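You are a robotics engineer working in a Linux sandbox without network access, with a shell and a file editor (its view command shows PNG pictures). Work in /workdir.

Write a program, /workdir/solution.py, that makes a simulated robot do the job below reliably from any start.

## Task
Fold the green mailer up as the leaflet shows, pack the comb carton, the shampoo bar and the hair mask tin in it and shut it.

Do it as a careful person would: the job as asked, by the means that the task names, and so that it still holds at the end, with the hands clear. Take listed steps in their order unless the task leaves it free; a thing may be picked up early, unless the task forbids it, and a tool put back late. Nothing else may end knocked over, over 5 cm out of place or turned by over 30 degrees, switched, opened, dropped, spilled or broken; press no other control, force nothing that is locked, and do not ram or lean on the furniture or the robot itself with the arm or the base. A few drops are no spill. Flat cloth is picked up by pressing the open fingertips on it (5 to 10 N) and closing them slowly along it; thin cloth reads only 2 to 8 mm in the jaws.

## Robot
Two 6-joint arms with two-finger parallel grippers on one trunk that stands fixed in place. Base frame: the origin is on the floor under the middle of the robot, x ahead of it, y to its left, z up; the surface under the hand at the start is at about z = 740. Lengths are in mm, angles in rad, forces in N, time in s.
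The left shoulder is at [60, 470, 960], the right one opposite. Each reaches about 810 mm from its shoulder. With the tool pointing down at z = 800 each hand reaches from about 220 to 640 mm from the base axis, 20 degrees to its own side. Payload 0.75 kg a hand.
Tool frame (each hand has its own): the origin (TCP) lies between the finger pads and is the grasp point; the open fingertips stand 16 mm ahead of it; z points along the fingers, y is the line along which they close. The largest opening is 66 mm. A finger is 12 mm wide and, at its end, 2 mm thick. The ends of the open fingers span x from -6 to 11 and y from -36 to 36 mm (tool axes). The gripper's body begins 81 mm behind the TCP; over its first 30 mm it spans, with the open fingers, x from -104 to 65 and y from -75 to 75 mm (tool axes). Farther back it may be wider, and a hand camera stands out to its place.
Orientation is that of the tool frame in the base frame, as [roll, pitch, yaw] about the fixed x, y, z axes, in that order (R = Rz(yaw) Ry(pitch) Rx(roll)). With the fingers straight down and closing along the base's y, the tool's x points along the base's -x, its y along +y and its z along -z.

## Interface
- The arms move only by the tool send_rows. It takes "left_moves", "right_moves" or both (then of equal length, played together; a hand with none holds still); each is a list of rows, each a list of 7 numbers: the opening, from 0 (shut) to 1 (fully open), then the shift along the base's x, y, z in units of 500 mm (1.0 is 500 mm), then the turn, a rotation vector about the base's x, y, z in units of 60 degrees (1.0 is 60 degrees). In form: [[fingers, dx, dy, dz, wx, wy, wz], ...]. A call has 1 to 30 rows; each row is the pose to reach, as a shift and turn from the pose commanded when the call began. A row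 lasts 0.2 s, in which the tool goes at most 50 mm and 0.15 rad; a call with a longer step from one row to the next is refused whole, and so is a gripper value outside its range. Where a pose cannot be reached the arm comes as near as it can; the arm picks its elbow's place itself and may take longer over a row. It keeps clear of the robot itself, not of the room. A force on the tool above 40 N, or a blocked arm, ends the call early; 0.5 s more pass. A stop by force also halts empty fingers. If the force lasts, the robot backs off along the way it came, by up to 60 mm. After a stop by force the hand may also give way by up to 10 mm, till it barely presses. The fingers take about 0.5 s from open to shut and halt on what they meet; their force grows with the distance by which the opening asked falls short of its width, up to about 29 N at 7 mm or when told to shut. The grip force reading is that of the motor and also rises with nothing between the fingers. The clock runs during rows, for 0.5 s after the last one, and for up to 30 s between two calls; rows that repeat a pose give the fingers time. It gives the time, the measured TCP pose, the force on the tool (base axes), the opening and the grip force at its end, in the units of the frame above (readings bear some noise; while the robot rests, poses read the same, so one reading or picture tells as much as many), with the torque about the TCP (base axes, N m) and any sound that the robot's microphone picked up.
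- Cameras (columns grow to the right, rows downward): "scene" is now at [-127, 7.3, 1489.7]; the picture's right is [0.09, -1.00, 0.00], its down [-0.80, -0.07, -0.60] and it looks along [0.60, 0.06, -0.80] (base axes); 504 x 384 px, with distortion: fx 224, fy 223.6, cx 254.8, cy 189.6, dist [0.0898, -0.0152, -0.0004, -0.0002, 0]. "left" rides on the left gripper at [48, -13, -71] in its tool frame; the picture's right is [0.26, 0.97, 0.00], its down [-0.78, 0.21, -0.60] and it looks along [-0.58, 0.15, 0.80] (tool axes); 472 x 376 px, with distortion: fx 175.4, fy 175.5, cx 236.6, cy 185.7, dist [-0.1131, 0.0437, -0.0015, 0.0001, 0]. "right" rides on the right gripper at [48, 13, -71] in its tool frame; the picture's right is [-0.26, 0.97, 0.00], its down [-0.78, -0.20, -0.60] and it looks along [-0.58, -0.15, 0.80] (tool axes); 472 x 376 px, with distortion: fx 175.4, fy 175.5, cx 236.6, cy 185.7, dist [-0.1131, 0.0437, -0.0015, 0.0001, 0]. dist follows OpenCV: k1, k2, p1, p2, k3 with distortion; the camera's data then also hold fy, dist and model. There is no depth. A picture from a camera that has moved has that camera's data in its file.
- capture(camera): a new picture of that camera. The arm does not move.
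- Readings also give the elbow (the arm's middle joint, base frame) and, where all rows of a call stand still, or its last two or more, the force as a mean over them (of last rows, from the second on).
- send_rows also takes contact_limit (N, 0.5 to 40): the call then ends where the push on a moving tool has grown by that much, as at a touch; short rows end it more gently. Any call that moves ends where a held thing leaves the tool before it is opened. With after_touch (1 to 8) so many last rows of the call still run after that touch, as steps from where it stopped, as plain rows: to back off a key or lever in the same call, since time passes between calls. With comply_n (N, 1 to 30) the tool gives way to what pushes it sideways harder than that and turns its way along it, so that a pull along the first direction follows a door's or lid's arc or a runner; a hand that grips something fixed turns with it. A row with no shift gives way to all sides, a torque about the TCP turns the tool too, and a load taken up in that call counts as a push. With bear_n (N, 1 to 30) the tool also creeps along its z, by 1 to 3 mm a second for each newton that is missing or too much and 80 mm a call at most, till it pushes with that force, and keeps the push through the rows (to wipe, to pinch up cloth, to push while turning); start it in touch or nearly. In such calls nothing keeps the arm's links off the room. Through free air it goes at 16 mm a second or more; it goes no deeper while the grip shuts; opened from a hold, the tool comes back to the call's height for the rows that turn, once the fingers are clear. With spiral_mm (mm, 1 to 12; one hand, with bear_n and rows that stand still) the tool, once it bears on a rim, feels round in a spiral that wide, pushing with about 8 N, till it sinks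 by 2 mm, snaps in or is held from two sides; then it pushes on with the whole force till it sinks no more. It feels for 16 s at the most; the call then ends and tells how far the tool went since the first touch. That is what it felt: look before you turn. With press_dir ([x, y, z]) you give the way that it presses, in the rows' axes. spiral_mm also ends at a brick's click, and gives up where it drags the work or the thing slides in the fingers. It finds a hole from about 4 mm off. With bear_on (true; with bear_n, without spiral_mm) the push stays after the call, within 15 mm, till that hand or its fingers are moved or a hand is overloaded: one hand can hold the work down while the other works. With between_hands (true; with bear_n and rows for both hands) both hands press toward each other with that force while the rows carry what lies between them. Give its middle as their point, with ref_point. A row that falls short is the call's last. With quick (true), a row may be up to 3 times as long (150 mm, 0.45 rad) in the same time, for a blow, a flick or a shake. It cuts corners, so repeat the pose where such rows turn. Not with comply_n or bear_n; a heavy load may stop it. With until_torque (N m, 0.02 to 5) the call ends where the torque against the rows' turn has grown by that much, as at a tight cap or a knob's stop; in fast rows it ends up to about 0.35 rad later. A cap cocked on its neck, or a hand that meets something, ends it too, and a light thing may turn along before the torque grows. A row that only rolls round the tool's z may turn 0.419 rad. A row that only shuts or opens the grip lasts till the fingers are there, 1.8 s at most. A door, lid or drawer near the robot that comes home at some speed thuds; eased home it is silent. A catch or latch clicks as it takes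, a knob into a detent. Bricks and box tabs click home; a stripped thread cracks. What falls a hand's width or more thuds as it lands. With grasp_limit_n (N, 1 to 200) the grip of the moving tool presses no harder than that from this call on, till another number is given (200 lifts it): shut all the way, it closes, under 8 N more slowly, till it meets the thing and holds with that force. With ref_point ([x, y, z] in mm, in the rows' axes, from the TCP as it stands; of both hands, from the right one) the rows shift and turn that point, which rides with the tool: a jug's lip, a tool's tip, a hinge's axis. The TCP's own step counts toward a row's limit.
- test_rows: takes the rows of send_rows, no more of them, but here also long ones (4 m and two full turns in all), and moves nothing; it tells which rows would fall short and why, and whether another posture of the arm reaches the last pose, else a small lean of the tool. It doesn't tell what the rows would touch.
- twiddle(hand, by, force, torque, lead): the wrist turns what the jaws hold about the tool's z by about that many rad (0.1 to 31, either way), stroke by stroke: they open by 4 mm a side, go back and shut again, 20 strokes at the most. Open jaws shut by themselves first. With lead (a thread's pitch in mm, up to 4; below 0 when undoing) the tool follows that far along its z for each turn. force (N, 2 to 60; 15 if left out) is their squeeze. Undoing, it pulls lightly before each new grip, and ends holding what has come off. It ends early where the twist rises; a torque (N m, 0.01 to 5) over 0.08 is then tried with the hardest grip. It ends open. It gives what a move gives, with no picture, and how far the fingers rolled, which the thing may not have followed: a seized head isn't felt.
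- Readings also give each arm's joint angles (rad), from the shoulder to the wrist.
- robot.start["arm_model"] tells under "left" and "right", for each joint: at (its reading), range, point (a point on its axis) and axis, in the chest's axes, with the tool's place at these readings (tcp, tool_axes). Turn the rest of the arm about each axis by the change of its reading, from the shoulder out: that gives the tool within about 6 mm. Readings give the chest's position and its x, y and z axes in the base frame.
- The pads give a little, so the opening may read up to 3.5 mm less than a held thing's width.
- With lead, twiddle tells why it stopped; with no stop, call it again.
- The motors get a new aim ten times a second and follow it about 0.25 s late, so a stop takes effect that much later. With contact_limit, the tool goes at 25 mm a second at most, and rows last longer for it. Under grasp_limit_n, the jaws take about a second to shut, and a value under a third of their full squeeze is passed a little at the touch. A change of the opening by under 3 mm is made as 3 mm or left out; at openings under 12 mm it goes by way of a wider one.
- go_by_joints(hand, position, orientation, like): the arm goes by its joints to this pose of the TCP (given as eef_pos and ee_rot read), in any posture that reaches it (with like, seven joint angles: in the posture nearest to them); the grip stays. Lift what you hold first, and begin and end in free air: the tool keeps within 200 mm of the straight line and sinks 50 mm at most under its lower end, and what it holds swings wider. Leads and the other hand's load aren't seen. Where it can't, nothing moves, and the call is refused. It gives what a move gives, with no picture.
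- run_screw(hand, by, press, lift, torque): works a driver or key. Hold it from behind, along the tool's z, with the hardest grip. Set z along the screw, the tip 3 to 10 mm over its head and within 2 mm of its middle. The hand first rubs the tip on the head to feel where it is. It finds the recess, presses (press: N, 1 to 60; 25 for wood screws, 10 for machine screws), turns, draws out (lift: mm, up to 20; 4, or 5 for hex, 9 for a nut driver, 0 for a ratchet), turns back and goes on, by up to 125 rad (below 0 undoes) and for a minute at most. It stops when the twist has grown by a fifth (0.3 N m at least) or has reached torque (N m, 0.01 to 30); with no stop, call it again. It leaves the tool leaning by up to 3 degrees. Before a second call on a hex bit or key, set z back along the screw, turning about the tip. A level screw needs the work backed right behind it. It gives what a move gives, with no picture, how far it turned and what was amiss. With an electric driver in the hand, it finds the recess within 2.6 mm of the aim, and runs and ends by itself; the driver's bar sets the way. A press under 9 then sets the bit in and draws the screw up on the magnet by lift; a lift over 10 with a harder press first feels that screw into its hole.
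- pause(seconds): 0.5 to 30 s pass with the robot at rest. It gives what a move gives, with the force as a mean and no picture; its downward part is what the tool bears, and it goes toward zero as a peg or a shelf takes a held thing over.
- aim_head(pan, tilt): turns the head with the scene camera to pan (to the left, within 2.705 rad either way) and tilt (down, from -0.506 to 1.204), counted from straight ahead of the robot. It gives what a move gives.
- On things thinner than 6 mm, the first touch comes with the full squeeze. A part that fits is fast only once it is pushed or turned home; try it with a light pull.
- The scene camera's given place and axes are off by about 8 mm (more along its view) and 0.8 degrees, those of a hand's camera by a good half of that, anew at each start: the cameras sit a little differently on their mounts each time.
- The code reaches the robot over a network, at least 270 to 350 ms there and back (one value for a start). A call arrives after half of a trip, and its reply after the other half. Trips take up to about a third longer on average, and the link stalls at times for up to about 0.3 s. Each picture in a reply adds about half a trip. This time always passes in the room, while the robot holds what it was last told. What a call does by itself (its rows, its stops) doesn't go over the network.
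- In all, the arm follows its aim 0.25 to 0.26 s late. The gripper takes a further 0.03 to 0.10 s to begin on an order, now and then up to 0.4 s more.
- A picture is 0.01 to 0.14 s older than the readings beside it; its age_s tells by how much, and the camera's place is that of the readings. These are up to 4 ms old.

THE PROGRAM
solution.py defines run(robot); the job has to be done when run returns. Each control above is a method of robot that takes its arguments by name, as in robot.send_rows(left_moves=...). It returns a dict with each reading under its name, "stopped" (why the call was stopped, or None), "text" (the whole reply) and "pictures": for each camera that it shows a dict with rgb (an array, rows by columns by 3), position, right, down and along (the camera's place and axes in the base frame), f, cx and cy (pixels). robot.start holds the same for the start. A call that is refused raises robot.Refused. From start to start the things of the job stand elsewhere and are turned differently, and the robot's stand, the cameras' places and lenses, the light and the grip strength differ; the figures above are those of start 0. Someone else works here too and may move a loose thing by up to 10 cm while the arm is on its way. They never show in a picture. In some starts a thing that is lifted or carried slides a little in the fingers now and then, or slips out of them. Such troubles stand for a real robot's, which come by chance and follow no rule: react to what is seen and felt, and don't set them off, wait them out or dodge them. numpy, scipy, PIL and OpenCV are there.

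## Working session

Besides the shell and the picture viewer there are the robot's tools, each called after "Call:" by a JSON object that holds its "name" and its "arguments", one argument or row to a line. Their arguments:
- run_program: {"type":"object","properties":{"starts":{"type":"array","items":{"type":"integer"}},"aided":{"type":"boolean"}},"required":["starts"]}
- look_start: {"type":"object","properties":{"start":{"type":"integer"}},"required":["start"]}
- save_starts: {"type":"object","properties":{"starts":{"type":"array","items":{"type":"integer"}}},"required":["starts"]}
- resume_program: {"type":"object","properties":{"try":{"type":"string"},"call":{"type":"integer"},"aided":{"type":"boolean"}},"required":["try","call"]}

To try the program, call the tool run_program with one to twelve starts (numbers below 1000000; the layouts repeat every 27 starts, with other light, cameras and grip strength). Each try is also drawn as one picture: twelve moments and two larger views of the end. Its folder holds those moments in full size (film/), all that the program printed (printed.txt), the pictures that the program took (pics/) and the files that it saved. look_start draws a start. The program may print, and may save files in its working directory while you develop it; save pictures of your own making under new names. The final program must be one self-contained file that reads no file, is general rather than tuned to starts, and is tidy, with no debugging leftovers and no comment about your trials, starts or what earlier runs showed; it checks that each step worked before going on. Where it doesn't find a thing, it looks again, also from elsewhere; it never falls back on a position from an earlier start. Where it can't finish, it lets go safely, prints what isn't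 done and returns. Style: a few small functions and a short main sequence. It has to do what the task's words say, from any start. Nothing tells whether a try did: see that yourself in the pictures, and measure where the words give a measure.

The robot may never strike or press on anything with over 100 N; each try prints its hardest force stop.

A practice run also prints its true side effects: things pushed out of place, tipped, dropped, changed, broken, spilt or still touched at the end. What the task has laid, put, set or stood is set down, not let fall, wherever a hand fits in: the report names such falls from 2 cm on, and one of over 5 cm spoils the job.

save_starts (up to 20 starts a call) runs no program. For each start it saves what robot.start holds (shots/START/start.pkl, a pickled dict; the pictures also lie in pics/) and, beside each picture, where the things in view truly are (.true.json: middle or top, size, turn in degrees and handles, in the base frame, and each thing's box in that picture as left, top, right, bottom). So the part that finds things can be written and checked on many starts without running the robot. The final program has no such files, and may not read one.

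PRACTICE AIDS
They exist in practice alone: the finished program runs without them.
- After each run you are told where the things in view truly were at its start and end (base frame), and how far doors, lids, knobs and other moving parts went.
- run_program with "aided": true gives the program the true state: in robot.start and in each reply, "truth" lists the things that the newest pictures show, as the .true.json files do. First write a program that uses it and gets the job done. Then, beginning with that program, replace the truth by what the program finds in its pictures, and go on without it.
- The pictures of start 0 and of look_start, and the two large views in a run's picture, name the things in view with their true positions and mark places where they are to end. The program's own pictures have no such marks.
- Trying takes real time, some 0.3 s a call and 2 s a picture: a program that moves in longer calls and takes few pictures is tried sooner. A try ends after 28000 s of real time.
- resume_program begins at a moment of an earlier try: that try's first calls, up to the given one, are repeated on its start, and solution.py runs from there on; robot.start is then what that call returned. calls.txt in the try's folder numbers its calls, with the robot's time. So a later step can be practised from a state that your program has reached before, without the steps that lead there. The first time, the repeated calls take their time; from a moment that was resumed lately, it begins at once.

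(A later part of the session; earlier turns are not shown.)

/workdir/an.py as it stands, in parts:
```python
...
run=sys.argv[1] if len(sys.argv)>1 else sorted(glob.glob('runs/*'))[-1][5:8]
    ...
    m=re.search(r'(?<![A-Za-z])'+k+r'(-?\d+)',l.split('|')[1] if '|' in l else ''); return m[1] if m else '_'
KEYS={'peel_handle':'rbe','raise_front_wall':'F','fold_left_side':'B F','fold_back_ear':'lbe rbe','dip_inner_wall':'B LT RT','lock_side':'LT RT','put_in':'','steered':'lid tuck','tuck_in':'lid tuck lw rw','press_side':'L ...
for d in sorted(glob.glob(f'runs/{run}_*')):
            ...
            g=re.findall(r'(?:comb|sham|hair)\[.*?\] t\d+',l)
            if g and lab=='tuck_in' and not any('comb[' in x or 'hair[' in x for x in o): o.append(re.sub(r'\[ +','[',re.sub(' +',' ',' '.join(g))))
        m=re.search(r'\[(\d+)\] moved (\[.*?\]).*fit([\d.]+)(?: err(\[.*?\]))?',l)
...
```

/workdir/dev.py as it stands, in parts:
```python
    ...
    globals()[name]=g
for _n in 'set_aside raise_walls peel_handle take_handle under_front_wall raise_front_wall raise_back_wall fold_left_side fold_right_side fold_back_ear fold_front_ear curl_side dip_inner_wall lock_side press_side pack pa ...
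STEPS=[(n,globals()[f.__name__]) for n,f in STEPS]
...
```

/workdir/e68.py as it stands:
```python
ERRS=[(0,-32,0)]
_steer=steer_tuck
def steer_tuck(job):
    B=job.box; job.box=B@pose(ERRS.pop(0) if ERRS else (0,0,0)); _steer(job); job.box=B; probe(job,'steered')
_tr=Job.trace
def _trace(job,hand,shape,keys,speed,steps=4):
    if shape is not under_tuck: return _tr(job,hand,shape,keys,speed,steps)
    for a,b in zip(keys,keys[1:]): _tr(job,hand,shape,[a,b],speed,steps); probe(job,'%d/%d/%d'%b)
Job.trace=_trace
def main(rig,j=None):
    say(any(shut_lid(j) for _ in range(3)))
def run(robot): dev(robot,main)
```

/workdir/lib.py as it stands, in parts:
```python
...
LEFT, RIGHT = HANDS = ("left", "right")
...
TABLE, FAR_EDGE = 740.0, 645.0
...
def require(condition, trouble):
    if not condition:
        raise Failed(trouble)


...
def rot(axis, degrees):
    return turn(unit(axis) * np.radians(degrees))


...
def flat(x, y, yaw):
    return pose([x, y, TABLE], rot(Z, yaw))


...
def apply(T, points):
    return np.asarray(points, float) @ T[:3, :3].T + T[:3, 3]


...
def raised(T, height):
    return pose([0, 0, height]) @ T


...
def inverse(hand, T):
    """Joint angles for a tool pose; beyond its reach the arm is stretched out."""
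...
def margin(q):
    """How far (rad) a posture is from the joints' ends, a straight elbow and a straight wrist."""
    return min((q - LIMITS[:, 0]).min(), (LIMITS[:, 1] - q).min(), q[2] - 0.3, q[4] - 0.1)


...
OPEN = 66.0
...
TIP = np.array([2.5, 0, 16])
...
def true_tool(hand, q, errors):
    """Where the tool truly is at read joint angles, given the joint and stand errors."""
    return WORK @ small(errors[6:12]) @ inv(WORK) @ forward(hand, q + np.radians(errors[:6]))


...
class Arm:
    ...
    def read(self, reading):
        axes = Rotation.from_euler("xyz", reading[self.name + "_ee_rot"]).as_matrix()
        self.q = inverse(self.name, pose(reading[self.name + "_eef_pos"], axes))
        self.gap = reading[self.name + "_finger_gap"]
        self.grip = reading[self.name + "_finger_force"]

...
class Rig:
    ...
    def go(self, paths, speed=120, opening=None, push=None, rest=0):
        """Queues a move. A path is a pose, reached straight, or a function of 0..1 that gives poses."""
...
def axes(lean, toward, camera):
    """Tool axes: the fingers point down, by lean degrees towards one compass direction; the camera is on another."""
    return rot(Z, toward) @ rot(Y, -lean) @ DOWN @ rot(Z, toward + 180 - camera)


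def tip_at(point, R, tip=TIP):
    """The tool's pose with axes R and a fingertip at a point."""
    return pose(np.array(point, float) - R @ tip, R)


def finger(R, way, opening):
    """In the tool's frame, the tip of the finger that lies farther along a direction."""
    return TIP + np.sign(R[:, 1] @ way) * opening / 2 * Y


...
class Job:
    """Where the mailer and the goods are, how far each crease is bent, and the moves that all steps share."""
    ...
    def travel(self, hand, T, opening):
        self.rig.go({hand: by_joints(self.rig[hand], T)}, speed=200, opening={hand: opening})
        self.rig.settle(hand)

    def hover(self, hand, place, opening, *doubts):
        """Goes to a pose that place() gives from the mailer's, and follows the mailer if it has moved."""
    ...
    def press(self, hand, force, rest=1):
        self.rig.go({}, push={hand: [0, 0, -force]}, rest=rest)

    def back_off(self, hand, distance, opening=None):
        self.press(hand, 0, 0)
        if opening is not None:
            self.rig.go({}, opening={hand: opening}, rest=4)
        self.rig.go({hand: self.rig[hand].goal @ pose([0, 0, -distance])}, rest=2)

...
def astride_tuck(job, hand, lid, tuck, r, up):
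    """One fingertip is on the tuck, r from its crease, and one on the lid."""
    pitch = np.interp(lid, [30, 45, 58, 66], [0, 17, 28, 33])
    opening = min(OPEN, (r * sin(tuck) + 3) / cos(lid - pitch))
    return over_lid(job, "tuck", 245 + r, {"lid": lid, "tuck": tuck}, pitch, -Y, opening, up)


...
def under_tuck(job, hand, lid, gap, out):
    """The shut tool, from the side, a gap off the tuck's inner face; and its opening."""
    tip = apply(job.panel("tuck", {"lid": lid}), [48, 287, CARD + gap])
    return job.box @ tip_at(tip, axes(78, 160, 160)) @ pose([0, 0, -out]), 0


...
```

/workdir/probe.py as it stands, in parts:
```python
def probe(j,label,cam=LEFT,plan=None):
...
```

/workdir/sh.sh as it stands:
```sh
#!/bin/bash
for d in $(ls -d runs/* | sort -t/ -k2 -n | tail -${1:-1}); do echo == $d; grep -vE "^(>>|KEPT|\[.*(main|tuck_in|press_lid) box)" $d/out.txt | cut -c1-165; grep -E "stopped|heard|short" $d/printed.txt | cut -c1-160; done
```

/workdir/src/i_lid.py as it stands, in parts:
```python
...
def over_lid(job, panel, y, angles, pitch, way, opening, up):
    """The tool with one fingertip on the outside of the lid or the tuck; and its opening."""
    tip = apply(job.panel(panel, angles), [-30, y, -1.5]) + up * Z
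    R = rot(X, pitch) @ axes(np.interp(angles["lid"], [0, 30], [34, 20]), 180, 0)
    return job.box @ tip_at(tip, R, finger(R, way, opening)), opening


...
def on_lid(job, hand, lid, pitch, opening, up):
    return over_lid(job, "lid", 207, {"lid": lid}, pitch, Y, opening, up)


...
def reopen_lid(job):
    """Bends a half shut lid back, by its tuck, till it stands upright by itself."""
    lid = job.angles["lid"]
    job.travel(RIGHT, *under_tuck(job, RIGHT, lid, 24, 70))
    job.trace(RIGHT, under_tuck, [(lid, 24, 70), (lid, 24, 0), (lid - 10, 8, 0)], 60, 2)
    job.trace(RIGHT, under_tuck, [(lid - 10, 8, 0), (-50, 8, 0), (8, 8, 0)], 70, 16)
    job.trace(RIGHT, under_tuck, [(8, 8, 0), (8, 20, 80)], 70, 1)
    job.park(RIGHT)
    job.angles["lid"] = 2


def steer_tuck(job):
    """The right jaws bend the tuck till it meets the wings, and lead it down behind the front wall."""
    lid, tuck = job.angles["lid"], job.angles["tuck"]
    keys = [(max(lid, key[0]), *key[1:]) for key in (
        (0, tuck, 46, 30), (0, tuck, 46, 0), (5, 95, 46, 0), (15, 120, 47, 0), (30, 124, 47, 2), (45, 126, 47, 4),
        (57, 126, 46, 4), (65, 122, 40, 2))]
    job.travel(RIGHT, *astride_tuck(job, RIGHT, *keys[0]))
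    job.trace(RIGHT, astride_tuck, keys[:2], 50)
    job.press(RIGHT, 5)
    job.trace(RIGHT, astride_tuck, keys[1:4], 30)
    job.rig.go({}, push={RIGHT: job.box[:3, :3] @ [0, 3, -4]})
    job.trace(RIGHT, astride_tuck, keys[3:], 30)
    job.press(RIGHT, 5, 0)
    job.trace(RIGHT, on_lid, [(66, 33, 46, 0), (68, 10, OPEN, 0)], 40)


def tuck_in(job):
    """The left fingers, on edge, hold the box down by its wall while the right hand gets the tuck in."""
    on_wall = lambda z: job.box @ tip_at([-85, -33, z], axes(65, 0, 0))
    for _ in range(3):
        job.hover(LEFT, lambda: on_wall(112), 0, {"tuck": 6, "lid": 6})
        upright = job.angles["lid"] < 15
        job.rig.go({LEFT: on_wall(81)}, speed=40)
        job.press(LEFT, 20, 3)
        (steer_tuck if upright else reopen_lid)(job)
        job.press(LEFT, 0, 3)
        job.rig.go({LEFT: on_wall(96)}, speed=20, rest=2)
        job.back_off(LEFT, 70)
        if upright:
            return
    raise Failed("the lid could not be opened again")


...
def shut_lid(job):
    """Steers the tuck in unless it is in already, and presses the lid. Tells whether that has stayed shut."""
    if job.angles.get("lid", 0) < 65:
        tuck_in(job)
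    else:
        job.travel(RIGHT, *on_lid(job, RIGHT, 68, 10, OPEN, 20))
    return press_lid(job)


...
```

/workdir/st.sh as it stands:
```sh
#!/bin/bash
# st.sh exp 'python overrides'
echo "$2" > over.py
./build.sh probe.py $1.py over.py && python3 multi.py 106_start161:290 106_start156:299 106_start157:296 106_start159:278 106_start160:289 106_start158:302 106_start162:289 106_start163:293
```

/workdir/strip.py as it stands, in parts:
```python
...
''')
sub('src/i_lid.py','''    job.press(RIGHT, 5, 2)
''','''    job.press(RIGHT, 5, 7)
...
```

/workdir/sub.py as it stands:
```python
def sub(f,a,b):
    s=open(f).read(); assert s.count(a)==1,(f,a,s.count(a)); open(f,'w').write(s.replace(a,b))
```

```bash
cd /workdir && cat > t11.py <<'EOF'
exec(open('lib.py').read())
class J: 
    angles={'back':89,'front':89}
    panel=Job.panel
j=J()
def ol(job, panel, y, angles, pitch, way, opening, up):
    tip = apply(job.panel(panel, angles), [XS, y, -1.5]) + up * Z
    R = rot(X, pitch) @ axes(np.interp(angles["lid"], [0, 30], [LEAN, 20]), 180, 0)
    return job.box @ tip_at(tip, R, finger(R, way, opening)), opening
over_lid=ol
for XS,LEAN,UP in ((14,34,30),(-30,34,30),(-30,40,30),(-30,46,30),(-30,40,22),(-10,40,22)):
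  for tuck in (63,50):
    row=[]
    for bx in (405,420,435,450,465):
        j.box=flat(bx,-10,-90)
        row.append(min(margin(inverse(RIGHT,astride_tuck(j,RIGHT,*k)[0])) for k in ((0,tuck,44,UP),(0,tuck,44,0),(5,95,46,0),(15,120,47,0),(30,124,47,2),(57,126,46,4),(65,122,40,2))))
    q=inverse(RIGHT,astride_tuck(j,RIGHT,0,tuck,44,UP)[0])
    print(XS,LEAN,UP,tuck,['%.2f'%v for v in row],np.degrees(q).round())
j.angles={'back':89,'tuck':55}
for bx in (405,435,465):
    j.box=flat(bx,-10,-90); print([('%.2f'%margin(inverse(RIGHT,under_tuck(j,RIGHT,*k)[0]))) for k in ((55,24,70),(55,24,0),(20,8,0),(-40,8,0),(8,20,80))])
EOF
python3 t11.py
```

```text
14 34 30 63 ['0.30', '0.30', '0.30', '0.30', '0.30'] [ 36.  47.  35.  28.  78. -55.]
14 34 30 50 ['0.30', '0.30', '0.30', '0.30', '0.22'] [ 36.  49.  30.  27.  81. -54.]
-30 34 30 63 ['0.39', '0.39', '0.25', '-0.10', '-0.10'] [ 39.  60.  11.  26.  86. -47.]
-30 34 30 50 ['0.39', '0.34', '0.14', '-0.10', '-0.10'] [ 39.  59.  11.  26.  87. -47.]
-30 40 30 63 ['0.39', '0.39', '0.36', '0.30', '0.10'] [ 38.  55.  23.  31.  77. -52.]
-30 40 30 50 ['0.39', '0.39', '0.36', '0.24', '-0.10'] [ 38.  60.  11.  31.  83. -49.]
-30 46 30 63 ['0.39', '0.39', '0.36', '0.30', '0.21'] [ 37.  48.  39.  39.  67. -60.]
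-30 46 30 50 ['0.39', '0.39', '0.36', '0.30', '0.21'] [ 37.  50.  34.  38.  69. -59.]
-30 40 22 63 ['0.39', '0.39', '0.36', '0.30', '0.17'] [ 38.  54.  27.  32.  75. -54.]
-30 40 22 50 ['0.39', '0.39', '0.36', '0.29', '-0.02'] [ 38.  58.  16.  31.  80. -51.]
-10 40 22 63 ['0.35', '0.35', '0.35', '0.35', '0.32'] [ 36.  47.  39.  33.  71. -58.]
-10 40 22 50 ['0.35', '0.35', '0.35', '0.35', '0.30'] [ 36.  49.  34.  33.  73. -57.]
['0.48', '0.38', '0.60', '0.63', '0.74']
['0.57', '0.46', '0.69', '0.56', '0.84']
['0.65', '0.55', '0.75', '0.49', '0.85']
```

```bash
cd /workdir && python3 - <<'EOF'
from sub import sub
f='src/i_lid.py'
sub(f,"[-30, y, -1.5]","[-20, y, -1.5]")
sub(f,"[0, 30], [34, 20]","[0, 30], [42, 20]")
sub(f,"(0, tuck, 46, 30), (0, tuck, 46, 0), (5, 95, 46, 0)","(0, tuck, 44, 26), (0, tuck, 44, 0), (5, 95, 45, 0)")
sub(f,"(-50, 8, 0)","(-40, 8, 0)")
EOF
cat >> e68.py <<'EOF'
CLIP=[]
_at=astride_tuck
def astride_tuck(job,hand,lid,tuck,r,up): return _at(job,hand,lid,min(tuck,CLIP[0]) if CLIP else tuck,r,up)
_pl=press_lid
def press_lid(job):
    del CLIP[:1]; return _pl(job)
EOF
./st.sh e68 'ERRS=[]; CLIP=[88]'
```

```text
(no output)
```

Call:
{"name": "resume_program", "arguments": {
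  "try": "runs/106_start161",
  "call": 290,
  "aided": true
}}

```text
start 161: the program ran to its end; ended at 1021 s after 51 calls; force stops 0; side effects: order box left roll is still touched; order box flap is still touched; picture: runs/122_start161/film.png
truly, at the start (base frame, mm): green mailer middle [363.0, -148.0, 741.0], turned -111.0 degrees; comb carton middle [565.0, 137.0, 748.0], turned 129.0 degrees; green mailer inside top [367.0, -150.0, 743.0], turned -111.0 degrees; shampoo bar middle [353.0, 166.0, 750.0], turned -88.0 degrees; hair mask tin middle [454.0, 182.0, 749.0], turned 131.0 degrees; green mailer front wall middle [275.0, -114.0, 741.0], turned to 0.0 degrees (shut 90.0, open 0.0); green mailer right front ear middle [234.0, -223.0, 741.0], turned to -0.0 degrees (shut 90.0, open 0.0); green mailer right outer wall middle [316.0, -268.0, 741.0], turned to -0.0 degrees (shut 90.0, open 0.0); green mailer back wall middle [451.0, -183.0, 741.0], turned to -0.0 degrees (shut 90.0, open 0.0); green mailer left front ear middle [319.0, -6.0, 741.0], turned to -0.0 degrees (shut 90.0, open 0.0); green mailer left inner wall middle [438.0, 44.0, 741.0], turned to 0.0 degrees (shut 90.0, open 0.0); green mailer left outer wall middle [410.0, -28.0, 741.0], turned to -0.0 degrees (shut 90.0, open 0.0); green mailer right wall top middle [302.0, -305.0, 741.0], turned to 0.0 degrees (shut 90.0, open 0.0); green mailer left wall top middle [424.0, 8.0, 741.0], turned to 0.0 degrees (shut 90.0, open 0.0); green mailer right back ear middle [407.0, -291.0, 741.0], turned to 0.0 degrees (shut 90.0, open 0.0); green mailer left back ear middle [492.0, -74.0, 741.0], turned to 0.0 degrees (shut 90.0, open 0.0)
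truly, at the end (base frame, mm): green mailer middle [477.0, -17.0, 742.0], turned -49.0 degrees; comb carton middle [469.0, -24.0, 751.0], turned 130.0 degrees; green mailer inside top [480.0, -15.0, 743.0], turned -49.0 degrees; shampoo bar middle [474.0, -21.0, 769.0], turned 41.0 degrees; hair mask tin middle [473.0, -18.0, 788.0], turned 111.0 degrees; green mailer left wall top middle [418.0, 51.0, 813.0], turned to 90.2 degrees (shut 90.0, open 0.0); green mailer left outer wall middle [415.0, 53.0, 777.0], turned to 89.6 degrees (shut 90.0, open 0.0); green mailer left inner wall middle [420.0, 48.0, 778.0], turned to 89.2 degrees (shut 90.0, open 0.0); green mailer left lid wing middle [435.0, 50.0, 855.0], turned to 98.5 degrees (shut 90.0, open 0.0); green mailer tuck flap middle [464.0, -28.0, 929.0], turned to 46.4 degrees (shut 90.0, open 0.0); green mailer right lid wing middle [537.0, -68.0, 855.0], turned to 98.8 degrees (shut 90.0, open 0.0); green mailer right wall top middle [536.0, -85.0, 813.0], turned to 89.3 degrees (shut 90.0, open 0.0); green mailer lid middle [504.0, 7.0, 866.0], turned to 24.3 degrees (shut 90.0, open 0.0); green mailer front wall middle [433.0, -56.0, 777.0], turned to 90.6 degrees (shut 90.0, open 0.0); green mailer right front ear middle [512.0, -106.0, 776.0], turned to 89.5 degrees (shut 90.0, open 0.0); green mailer right inner wall middle [533.0, -82.0, 778.0], turned to 90.1 degrees (shut 90.0, open 0.0)
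truly, parts that move: green mailer front wall turns from 90 (shut) to 0 (open) degrees: 0 at the start, 0 to 91.1 on the way, 90.6 at the end; green mailer right front ear turns from 90 (shut) to 0 (open) degrees: -0 at the start, -0 to 89.5 on the way, 89.5 at the end; green mailer right outer wall turns from 90 (shut) to 0 (open) degrees: -0 at the start, -0 to 90 on the way, 89.6 at the end; green mailer back wall turns from 90 (shut) to 0 (open) degrees: -0 at the start, -0 to 91.1 on the way, 89.5 at the end; green mailer left front ear turns from 90 (shut) to 0 (open) degrees: -0 at the start, -0 to 89.5 on the way, 89.5 at the end; green mailer left inner wall turns from 90 (shut) to 0 (open) degrees: 0 at the start, 0 to 89.2 on the way, 89.2 at the end; green mailer left outer wall turns from 90 (shut) to 0 (open) degrees: -0 at the start, -0 to 89.6 on the way, 89.6 at the end; green mailer right wall top turns from 90 (shut) to 0 (open) degrees: 0 at the start, 0 to 90.4 on the way, 89.3 at the end
```

```bash
cd /workdir && ./sh.sh
```

```text
== runs/122_start161
   [296] moved [-1.   3.2 -0.1] fit0.74 err[1.1 1.3 0.2] tuck 63(63) lid 1(-1)
steered        lid 70 tuck 71 end(-89, 64) box[0. 0. 0.] t0 L[-86 -33  76] F[ 1  3 14] R tuck(38,2) lid(41,-3) e[ 3  0 -7] F[12 -8  3] g66/1
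   [305] moved [-1.7 -1.6 -0.4] fit0.74 err[ 0.4 -0.3 -0.2] lid 56(52) tuck 52(57) ALT +0.18 lid56 tuck52 alt2 -0.04
FALSE press_lid
FALSE shut_lid
   [308] moved [-2.9 -2.   0.7] fit0.79 err[-2.6 -2.3  0.5] tuck 56(57) lid 54(52)
54/24/0        lid 50 tuck 57 end(-90,127) box[-0. -1.  0.] t0 L[-97 -47  48] F[-1  0 -5] R tuck(48,-33) lid(0,-59) e[-1  0  0] F[ 7 -5  7] g0/24
44/8/0         lid 39 tuck 53 end(-76,161) box[-0. -1.  0.] t0 L[-97 -47  48] F[ 0  0 -5] R tuck(51,-27) lid(-11,-57) e[ 1 -1 -2] F[ -7   5 -12] g0/24
-40/8/0        lid 15 tuck 42 end(-24,217) box[ 4.3 72.9 40. ] t0 L[-155  -27   49] F[ 1  0 -4] R tuck(29,-10) lid(-16,-27) e[ 0 -2 -4] F[ -4 -13   3] g0/23
8/8/0          lid 34 tuck 50 end(-68,173) box[ 4.3 72.9 40. ] t0 L[-154  -27   50] F[ 1  1 -4] R tuck(80,16) lid(-65,-52) e[ 0  0 -2] F[ 2 13 -6] g0/23
8/20/80        lid 34 tuck 50 end(-68,173) box[ 4.3 72.9 40. ] t0 L[-154  -27   50] F[ 1  0 -4] R tuck(153,14) lid(-109,-109) e[-1  0 -2] F[ 0 12 -7] g0/24
   [327] moved [34.7 79.6 29.7] fit0.32 err[ 22.4 -14.   -9.8] tuck 56(50) lid 20(34)
   [330] moved [-22.7   9.1   8.8] fit0.79 err[ 1.6 -1.1 -1. ] tuck 56(50) lid 34(34)
MARGIN tuck_in l 0.04 [  52   28  118 -172   31   -5]
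   [335] moved [-1.3  0.2  1.1] fit0.77 err[ 0.2 -0.8  0.1] tuck 56(50) lid 35(34)
MARGIN tuck_in l 0.06 [  52   29  118 -171   32   -5]
34/24/0        lid 34 tuck 50 end(-68,173) box[ 4.3 71.9 40. ] t0 L[-87 -33  77] F[ 0 -1 15] R tuck(41,-36) lid(0,-55) e[ 0 -2 -4] F[ 0 -3  3] g0/24
24/8/0         lid 24 tuck 46 end(-48,198) box[ 4.3 71.9 40. ] t0 L[-87 -33  76] F[ 0 -1 16] R tuck(42,-21) lid(-15,-45) e[ 2 -2 -2] F[-1 -3 -7] g0/24
MARGIN _trace r 0.02 [23 69 25 78 87 83]
EXC the right hand cannot reach [551. -40. 949.] [('<genexpr>', 1855), ('g', 1817), ('shut_lid', 1650), ('g', 1817), ('tuck_in', 1625), ('g', 1817), ('reopen_lid', 1
```

```bash
cd /workdir && grep -n "true_tool(" src/*.py | cut -c1-170; sed -n 118,142p src/g_sides.py
```

```text
src/b_arm.py:14:def true_tool(hand, q, errors):
src/b_arm.py:20:    return true_tool(hand, q, errors) @ CAMERA[hand] @ small(errors[12:])
src/b_arm.py:56:        return true_tool(self.name, self.aim, self.errors)
src/d_cal.py:42:        tool = true_tool(arm.name, a + u * (b - a), errors)
src/h_pack.py:40:    heading = lambda u: (true_tool(arm.name, mix(a, b, u), arm.errors) @ inv(grip))[:3, 0]
def on_side(job, hand, z):
    return job.box @ tip_at([-SIDE[hand] * 86, -8, z], axes(20, 90, 90 + 90 * SIDE[hand]))


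def press_side(job, hand):
    """Shut fingertips press a side wall's tabs all the way home."""
    job.hover(hand, lambda: on_side(job, hand, 105), 0)
    job.rig.go({hand: on_side(job, hand, 75)}, speed=40)
    job.press(hand, 18, 6)
    with suppress(Stopped):
        job.rig.run()
    job.rig.go({hand: on_side(job, hand, 105)}, push={hand: [0, 0, 0]})


def bring_to_left(job):
    """Carries the mailer to the left hand and stands its back wall up. Tells whether it is in good reach there."""
    swing_back(job, 46, 0)
    job.carry(RIGHT, STATION[LEFT], lift=6)
    job.watch(LEFT)
    swing_back(job, 92, 22)
    job.locate({}, {"back": 20})
    require(job.angles["back"] > 80, "the back wall has not come up")
    return apart(job.box, STATION[LEFT]) < 14
```

```bash
cd /workdir && python3 - <<'EOF'
from sub import sub
f='src/i_lid.py'
s=open(f).read()
a=s.index("def tuck_in"); b=s.index("def press_lid")
s=s[:a]+'''def hold_down(job, x):
    """The left fingers, on edge, press on the left wall's top. Tells whether they have stayed on it."""
    arm, on_wall = job.rig[LEFT], lambda z: job.box @ tip_at([x, -33, z], axes(65, 0, 0))
    job.hover(LEFT, lambda: on_wall(112), 0, {"tuck": 6, "lid": 6})
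    job.rig.go({LEFT: on_wall(81)}, speed=40)
    job.press(LEFT, 20, 6)
    job.rig.run()
    if apply(true_tool(LEFT, arm.q, arm.errors), TIP)[2] > TABLE + 67:
        return True
    job.back_off(LEFT, 60)
    return False


def while_held_down(job, work):
    require(any(hold_down(job, x) for x in (-82, -79, -76)), "the mailer could not be held down")
    work(job)
    job.press(LEFT, 0, 3)
    job.rig.go({LEFT: raised(job.rig[LEFT].goal, 15)}, speed=20, rest=2)
    job.back_off(LEFT, 70)


'''+s[b:]
s=s.replace('''    if job.angles.get("lid", 0) < 65:
        tuck_in(job)
    else:
        job.travel(RIGHT, *on_lid(job, RIGHT, 68, 10, OPEN, 20))
''','''    lid = job.angles.get("lid", 0)
    if 15 < lid < 65:
        while_held_down(job, reopen_lid)
    if lid < 65:
        while_held_down(job, steer_tuck)
    else:
        job.travel(RIGHT, *on_lid(job, RIGHT, 68, 10, OPEN, 20))
''')
open(f,'w').write(s)
sub('dev.py',"shut_lid tuck_in reopen_lid press_lid","shut_lid hold_down press_lid")
sub('an.py',"'tuck_in':'lid tuck lw rw'","'hold_down':'lid tuck lw rw'")
sub('an.py',"lab=='tuck_in'","lab=='hold_down'")
EOF
sed -i 's/main|tuck_in|press_lid/main|hold_down|press_lid/' sh.sh
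cat >> e68.py <<'EOF'
DX=[]
_hd=hold_down
def hold_down(job,x):
    r=_hd(job,x+(DX.pop(0) if DX else 0)); probe(job,'hold %s'%r); return r
EOF
./st.sh e68 'ERRS=[]; CLIP=[88]; DX=[-9,-3]'
```

```text
(no output)
```

Call:
{"name": "resume_program", "arguments": {
  "try": "runs/106_start161",
  "call": 290,
  "aided": true
}}

```text
start 161: the program ran to its end; ended at 998 s after 47 calls; force stops 0; side effects: none; picture: runs/123_start161/film.png
truly, at the start (base frame, mm): green mailer middle [363.0, -148.0, 741.0], turned -111.0 degrees; comb carton middle [565.0, 137.0, 748.0], turned 129.0 degrees; green mailer inside top [367.0, -150.0, 743.0], turned -111.0 degrees; shampoo bar middle [353.0, 166.0, 750.0], turned -88.0 degrees; hair mask tin middle [454.0, 182.0, 749.0], turned 131.0 degrees; green mailer front wall middle [275.0, -114.0, 741.0], turned to 0.0 degrees (shut 90.0, open 0.0); green mailer right front ear middle [234.0, -223.0, 741.0], turned to -0.0 degrees (shut 90.0, open 0.0); green mailer right outer wall middle [316.0, -268.0, 741.0], turned to -0.0 degrees (shut 90.0, open 0.0); green mailer back wall middle [451.0, -183.0, 741.0], turned to -0.0 degrees (shut 90.0, open 0.0); green mailer left front ear middle [319.0, -6.0, 741.0], turned to -0.0 degrees (shut 90.0, open 0.0); green mailer left inner wall middle [438.0, 44.0, 741.0], turned to 0.0 degrees (shut 90.0, open 0.0); green mailer left outer wall middle [410.0, -28.0, 741.0], turned to -0.0 degrees (shut 90.0, open 0.0); green mailer right wall top middle [302.0, -305.0, 741.0], turned to 0.0 degrees (shut 90.0, open 0.0); green mailer left wall top middle [424.0, 8.0, 741.0], turned to 0.0 degrees (shut 90.0, open 0.0); green mailer right back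 ear middle [407.0, -291.0, 741.0], turned to 0.0 degrees (shut 90.0, open 0.0); green mailer left back ear middle [492.0, -74.0, 741.0], turned to 0.0 degrees (shut 90.0, open 0.0)
truly, at the end (base frame, mm): green mailer middle [479.0, -11.0, 741.0], turned -49.0 degrees; comb carton middle [471.0, -18.0, 751.0], turned 130.0 degrees; shampoo bar middle [476.0, -15.0, 769.0], turned 42.0 degrees; hair mask tin middle [476.0, -13.0, 788.0], turned 111.0 degrees; green mailer left lid wing middle [432.0, 52.0, 846.0], turned to 98.3 degrees (shut 90.0, open 0.0); green mailer left wall top middle [420.0, 57.0, 812.0], turned to 93.9 degrees (shut 90.0, open 0.0); green mailer left outer wall middle [418.0, 59.0, 777.0], turned to 89.6 degrees (shut 90.0, open 0.0); green mailer left inner wall middle [422.0, 54.0, 777.0], turned to 85.5 degrees (shut 90.0, open 0.0); green mailer lid middle [501.0, 8.0, 860.0], turned to 34.3 degrees (shut 90.0, open 0.0); green mailer tuck flap middle [453.0, -34.0, 911.0], turned to 50.3 degrees (shut 90.0, open 0.0); green mailer front wall middle [436.0, -50.0, 777.0], turned to 90.6 degrees (shut 90.0, open 0.0); green mailer back wall middle [524.0, 29.0, 777.0], turned to 89.3 degrees (shut 90.0, open 0.0); green mailer right lid wing middle [536.0, -65.0, 846.0], turned to 98.8 degrees (shut 90.0, open 0.0); green mailer right wall top middle [539.0, -78.0, 813.0], turned to 89.3 degrees (shut 90.0, open 0.0); green mailer right inner wall middle [537.0, -75.0, 778.0], turned to 90.1 degrees (shut 90.0, open 0.0); green mailer right outer wall middle [541.0, -81.0, 777.0], turned to 89.6 degrees (shut 90.0, open 0.0)
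truly, parts that move: green mailer front wall turns from 90 (shut) to 0 (open) degrees: 0 at the start, 0 to 91.1 on the way, 90.6 at the end; green mailer right front ear turns from 90 (shut) to 0 (open) degrees: -0 at the start, -0 to 89.5 on the way, 89.5 at the end; green mailer right outer wall turns from 90 (shut) to 0 (open) degrees: -0 at the start, -0 to 90 on the way, 89.6 at the end; green mailer back wall turns from 90 (shut) to 0 (open) degrees: -0 at the start, -0 to 91.1 on the way, 89.3 at the end; green mailer left front ear turns from 90 (shut) to 0 (open) degrees: -0 at the start, -0 to 89.5 on the way, 89.5 at the end; green mailer left inner wall turns from 90 (shut) to 0 (open) degrees: 0 at the start, 0 to 89.1 on the way, 85.5 at the end; green mailer left outer wall turns from 90 (shut) to 0 (open) degrees: -0 at the start, -0 to 89.7 on the way, 89.6 at the end; green mailer right wall top turns from 90 (shut) to 0 (open) degrees: 0 at the start, 0 to 90.4 on the way, 89.3 at the end
```

```bash
cd /workdir && ./sh.sh | cut -c1-125
```

```text
== runs/123_start161
   [296] moved [-0.7  3.4 -0.3] fit0.73 err[ 1.4  1.5 -0. ] tuck 63(63) lid 1(-1)
FALSE hold_down
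hold False     lid -1 tuck 63 end(  5,216) box[0. 0. 0.] t0 L[-145  -30  106] F[ 7  9 -9] R tuck(145,-40) lid(-32,-136) e[ 1 
   [302] moved [-0.3 -0.2  0.2] fit0.73 err[1.1 1.3 0.2] tuck 63(63) lid 1(-1)
hold True      lid -1 tuck 63 end(  5,216) box[0. 0. 0.] t0 L[-82 -35  76] F[ 5  7 18] R tuck(144,-39) lid(-32,-135) e[0 0 0]
steered        lid 70 tuck 69 end(-90, 64) box[-1.  1.  0.] t0 L[-82 -36  76] F[ 2  1 13] R tuck(38,1) lid(40,-2) e[ 3  0 -6]
   [313] moved [-1.8 -1.2 -0. ] fit0.73 err[ 0.4 -0.9  0.1] lid 56(52) tuck 52(56) ALT +0.19 lid56 tuck52 alt2 -0.05
FALSE press_lid
FALSE shut_lid
   [316] moved [-2.8 -1.7  0.7] fit0.78 err[-2.4 -2.6  0.9] tuck 56(56) lid 54(52)
hold True      lid 52 tuck 56 end(-92,122) box[-1.  1.  0.] t0 L[-87 -40  75] F[ 4  7 17] R tuck(34,93) lid(-77,40) e[ 0 -2  
53/24/0        lid 51 tuck 56 end(-90,126) box[-1.  1.  0.] t0 L[-94 -44  62] F[-1 -1  4] R tuck(48,-32) lid(-1,-59) e[ 0  0 
43/8/0         lid 39 tuck 52 end(-76,161) box[-1.  0.  0.] t0 L[-94 -43  61] F[-1  0  3] R tuck(50,-26) lid(-11,-56) e[ 1 -1
-40/8/0        lid 16 tuck 42 end(-26,216) box[-2.7 76.1 41. ] t0 L[-148  -30   61] F[-1  0  3] R tuck(32,-11) lid(-18,-30) e
8/8/0          lid 34 tuck 50 end(-69,173) box[-1.7 75.  40. ] t0 L[-148  -31   60] F[-2 -1  4] R tuck(84,15) lid(-67,-56) e[
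8/20/80        lid 34 tuck 50 end(-69,173) box[-1.7 75.  40. ] t0 L[-148  -31   60] F[-2 -1  3] R tuck(155,15) lid(-112,-110)
   [337] moved [-48.1  81.1 -47.1] fit0.20 err[-36.7  35.7 -86.3] tuck 56(50) lid 3(34)
EXC the mailer is not to be seen in the shape that it should have [('<genexpr>', 1862), ('g', 1824), ('shut_lid', 1657), ('wh
```

```bash
cd /workdir && python3 - <<'EOF'
from sub import sub
sub('src/i_lid.py',"(-82, -79, -76)","(-79, -76, -73)")
EOF
./st.sh e68 'ERRS=[]; CLIP=[88]; DX=[5,0,5]'
```

```text
(no output)
```

Call:
{"name": "resume_program", "arguments": {
  "try": "runs/106_start161",
  "call": 290,
  "aided": true
}}

```text
start 161: the program ran to its end; ended at 1029 s after 52 calls; force stops 0; side effects: none; picture: runs/124_start161/film.png
truly, at the start (base frame, mm): green mailer middle [363.0, -148.0, 741.0], turned -111.0 degrees; comb carton middle [565.0, 137.0, 748.0], turned 129.0 degrees; green mailer inside top [367.0, -150.0, 743.0], turned -111.0 degrees; shampoo bar middle [353.0, 166.0, 750.0], turned -88.0 degrees; hair mask tin middle [454.0, 182.0, 749.0], turned 131.0 degrees; green mailer front wall middle [275.0, -114.0, 741.0], turned to 0.0 degrees (shut 90.0, open 0.0); green mailer right front ear middle [234.0, -223.0, 741.0], turned to -0.0 degrees (shut 90.0, open 0.0); green mailer right outer wall middle [316.0, -268.0, 741.0], turned to -0.0 degrees (shut 90.0, open 0.0); green mailer back wall middle [451.0, -183.0, 741.0], turned to -0.0 degrees (shut 90.0, open 0.0); green mailer left front ear middle [319.0, -6.0, 741.0], turned to -0.0 degrees (shut 90.0, open 0.0); green mailer left inner wall middle [438.0, 44.0, 741.0], turned to 0.0 degrees (shut 90.0, open 0.0); green mailer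 left outer wall middle [410.0, -28.0, 741.0], turned to -0.0 degrees (shut 90.0, open 0.0); green mailer right wall top middle [302.0, -305.0, 741.0], turned to 0.0 degrees (shut 90.0, open 0.0); green mailer left wall top middle [424.0, 8.0, 741.0], turned to 0.0 degrees (shut 90.0, open 0.0); green mailer right back ear middle [407.0, -291.0, 741.0], turned to 0.0 degrees (shut 90.0, open 0.0); green mailer left back ear middle [492.0, -74.0, 741.0], turned to 0.0 degrees (shut 90.0, open 0.0)
truly, at the end (base frame, mm): green mailer left wall top middle [399.0, 74.0, 812.0], turned to 94.8 degrees (shut 90.0, open 0.0); green mailer left outer wall middle [398.0, 78.0, 777.0], turned to 89.6 degrees (shut 90.0, open 0.0); green mailer left inner wall middle [399.0, 71.0, 777.0], turned to 84.8 degrees (shut 90.0, open 0.0); green mailer lid middle [409.0, -15.0, 810.0], turned to 91.2 degrees (shut 90.0, open 0.0); green mailer front wall middle [350.0, -22.0, 777.0], turned to 89.3 degrees (shut 90.0, open 0.0); green mailer right wall top middle [419.0, -105.0, 813.0], turned to 89.2 degrees (shut 90.0, open 0.0); green mailer right outer wall middle [420.0, -108.0, 777.0], turned to 89.6 degrees (shut 90.0, open 0.0); green mailer right inner wall middle [419.0, -101.0, 778.0], turned to 90.2 degrees (shut 90.0, open 0.0)
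truly, parts that move: green mailer front wall turns from 90 (shut) to 0 (open) degrees: 0 at the start, 0 to 91.1 on the way, 89.3 at the end; green mailer right front ear turns from 90 (shut) to 0 (open) degrees: -0 at the start, -0 to 89.5 on the way, 89.5 at the end; green mailer right outer wall turns from 90 (shut) to 0 (open) degrees: -0 at the start, -0 to 90 on the way, 89.6 at the end; green mailer back wall turns from 90 (shut) to 0 (open) degrees: -0 at the start, -0 to 91.1 on the way, 91.1 at the end; green mailer left front ear turns from 90 (shut) to 0 (open) degrees: -0 at the start, -0 to 89.5 on the way, 89.5 at the end; green mailer left inner wall turns from 90 (shut) to 0 (open) degrees: 0 at the start, 0 to 89.1 on the way, 84.8 at the end; green mailer left outer wall turns from 90 (shut) to 0 (open) degrees: -0 at the start, -0 to 89.9 on the way, 89.6 at the end; green mailer right wall top turns from 90 (shut) to 0 (open) degrees: 0 at the start, 0 to 90.4 on the way, 89.2 at the end
```

```bash
cd /workdir && ./sh.sh | cut -c1-125
```

```text
== runs/124_start161
   [296] moved [-0.8  3.2  0.1] fit0.73 err[1.3 1.3 0.4] tuck 63(63) lid 1(-1)
hold True      lid -1 tuck 63 end(  6,217) box[0. 0. 0.] t0 L[-74 -32  75] F[ 5  4 20] R tuck(144,-41) lid(-31,-136) e[0 0 0]
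steered        lid 68 tuck 73 end(-87, 66) box[-1.  1.  0.] t0 L[-74 -33  75] F[ 2  3 13] R tuck(39,2) lid(41,-2) e[ 3  1 -5]
   [307] moved [-1.6 -1.3 -0.3] fit0.73 err[-0.3 -0.   0.1] lid 56(52) tuck 52(57) ALT +0.16 lid56 tuck52 alt2 -0.06
FALSE press_lid
FALSE shut_lid
   [310] moved [-3.1 -2.3  0.6] fit0.80 err[-3.5 -2.3  0.7] tuck 56(57) lid 54(52)
hold True      lid 51 tuck 57 end(-91,124) box[0. 0. 0.] t0 L[-81 -38  76] F[ 0  0 22] R tuck(36,87) lid(-73,35) e[ 0 -1 -3] 
53/24/0        lid 50 tuck 57 end(-90,127) box[0. 0. 0.] t0 L[-82 -38  76] F[ 3  2 15] R tuck(48,-32) lid(-0,-58) e[-1  0  0]
43/8/0         lid 38 tuck 52 end(-76,161) box[0. 0. 0.] t0 L[-82 -38  76] F[ 1  2 15] R tuck(50,-26) lid(-11,-56) e[ 1 -1 -2
-40/8/0        lid-32 tuck 43 end(108,232) box[-1.  0.  0.] t0 L[-81 -38  76] F[ 1  1 15] R tuck(25,-7) lid(-15,-23) e[ 1 -1 
8/8/0          lid -5 tuck 50 end( 24,231) box[-1.  1.  0.] t0 L[-81 -38  76] F[ 2  0 15] R tuck(54,-46) lid(-1,-72) e[ 0  0 
8/20/80        lid -5 tuck 50 end( 24,231) box[-1.  1.  0.] t0 L[-81 -38  76] F[ 2  0 17] R tuck(82,-65) lid(-4,-105) e[-1 -1
   [328] moved [ 4.5  4.6 -0.3] fit0.78 err[2.  1.3 0.4] tuck 49(50) lid -3(-5)
hold True      lid -5 tuck 50 end( 24,231) box[-1.  1.  0.] t0 L[-76 -35  75] F[ 0  1 23] R tuck(131,-80) lid(-23,-152) e[1 0
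steered        lid 70 tuck104 end(-56, 50) box[-2.9  8.1  4. ] t0 L[-76 -35  75] F[ 0 -1 14] R tuck(30,25) lid(38,-2) e[ 5  2
   [339] moved [0.5 3.2 5.4] fit0.79 err[ 0.4  0.6 -0.2] lid 92(91) tuck 89(88) ALT -0.11 lid51 tuck59 alt2 -0.11
   [342] moved [0.3 0.1 0.2] fit0.81 err[0.7 0.7 0. ] lid 92(91) tuck 89(88) ALT -0.10 lid48 tuck61 alt2 -0.09
True
```

```bash
cd /workdir && python3 - <<'EOF'
from sub import sub
sub('src/i_lid.py',"(-79, -76, -73)","(-80, -77, -74)")
EOF
for s in 300 301 302 303 304 305 306 307 308 309; do echo -n "$s: "; awk 'NR>20 && $4=="go_by_joints"{printf "%s(%d) ",$1,$2}' runs/107_start$s/calls.txt; tail -1 runs/107_start$s/calls.txt; done; grep -hE "passed its limit" runs/10[0-6]*/printed.txt | cut -c1-150 | sort | uniq | head -20; ls runs/107_start304/film
```

```text
300: 291 908.2 s send_rows
301: 207(608) 307(949) 308(950) 339 1061.7 s send_rows
302: 147(437) 148(438) 193(569) 194(570) 292 913.0 s send_rows
303: 159(469) 160(471) 307 964.5 s send_rows
304: 79(216) 80(217) 285 893.6 s send_rows
305: 163(471) 164(472) 167(476) 168(477) 216(610) 217(611) 314(929) 315(930) 322 959.8 s send_rows
306: 167(471) 168(472) 314 964.8 s send_rows
307: 170(500) 171(501) 213(626) 214(627) 311(959) 312(960) 314(964) 315(965) 321 994.0 s send_rows
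308: 62(146) 63(147) 172(467) 173(468) 313 939.3 s send_rows
309: 199(581) 200(582) 225(651) 226(652) 313 952.3 s send_rows
   [139] ['stops so far: 1, the hardest at 40 N', 'stopped in row 30 (left hand): the force on the tool passed its limit at 40 N (the readings are fro
   [236] ['stops so far: 1, the hardest at 40 N', 'stopped in row 22 (right hand): the force on the tool passed its limit at 40 N (the readings are fr
   [245] ['stops so far: 2, the hardest at 40 N', 'stopped in row 13 (right hand): the force on the tool passed its limit at 40 N (the readings are fr
   [254] ['stops so far: 3, the hardest at 42 N', 'stopped in row 14 (right hand): the force on the tool passed its limit at 42 N (the readings are fr
   [263] ['stops so far: 4, the hardest at 42 N', 'stopped in row 13 (right hand): the force on the tool passed its limit at 41 N (the readings are fr
00_0s.png
01_37s.png
02_80s.png
03_117s.png
04_137s.png
05_200s.png
06_252s.png
07_362s.png
08_511s.png
09_641s.png
10_760s.png
11_894s.png
```

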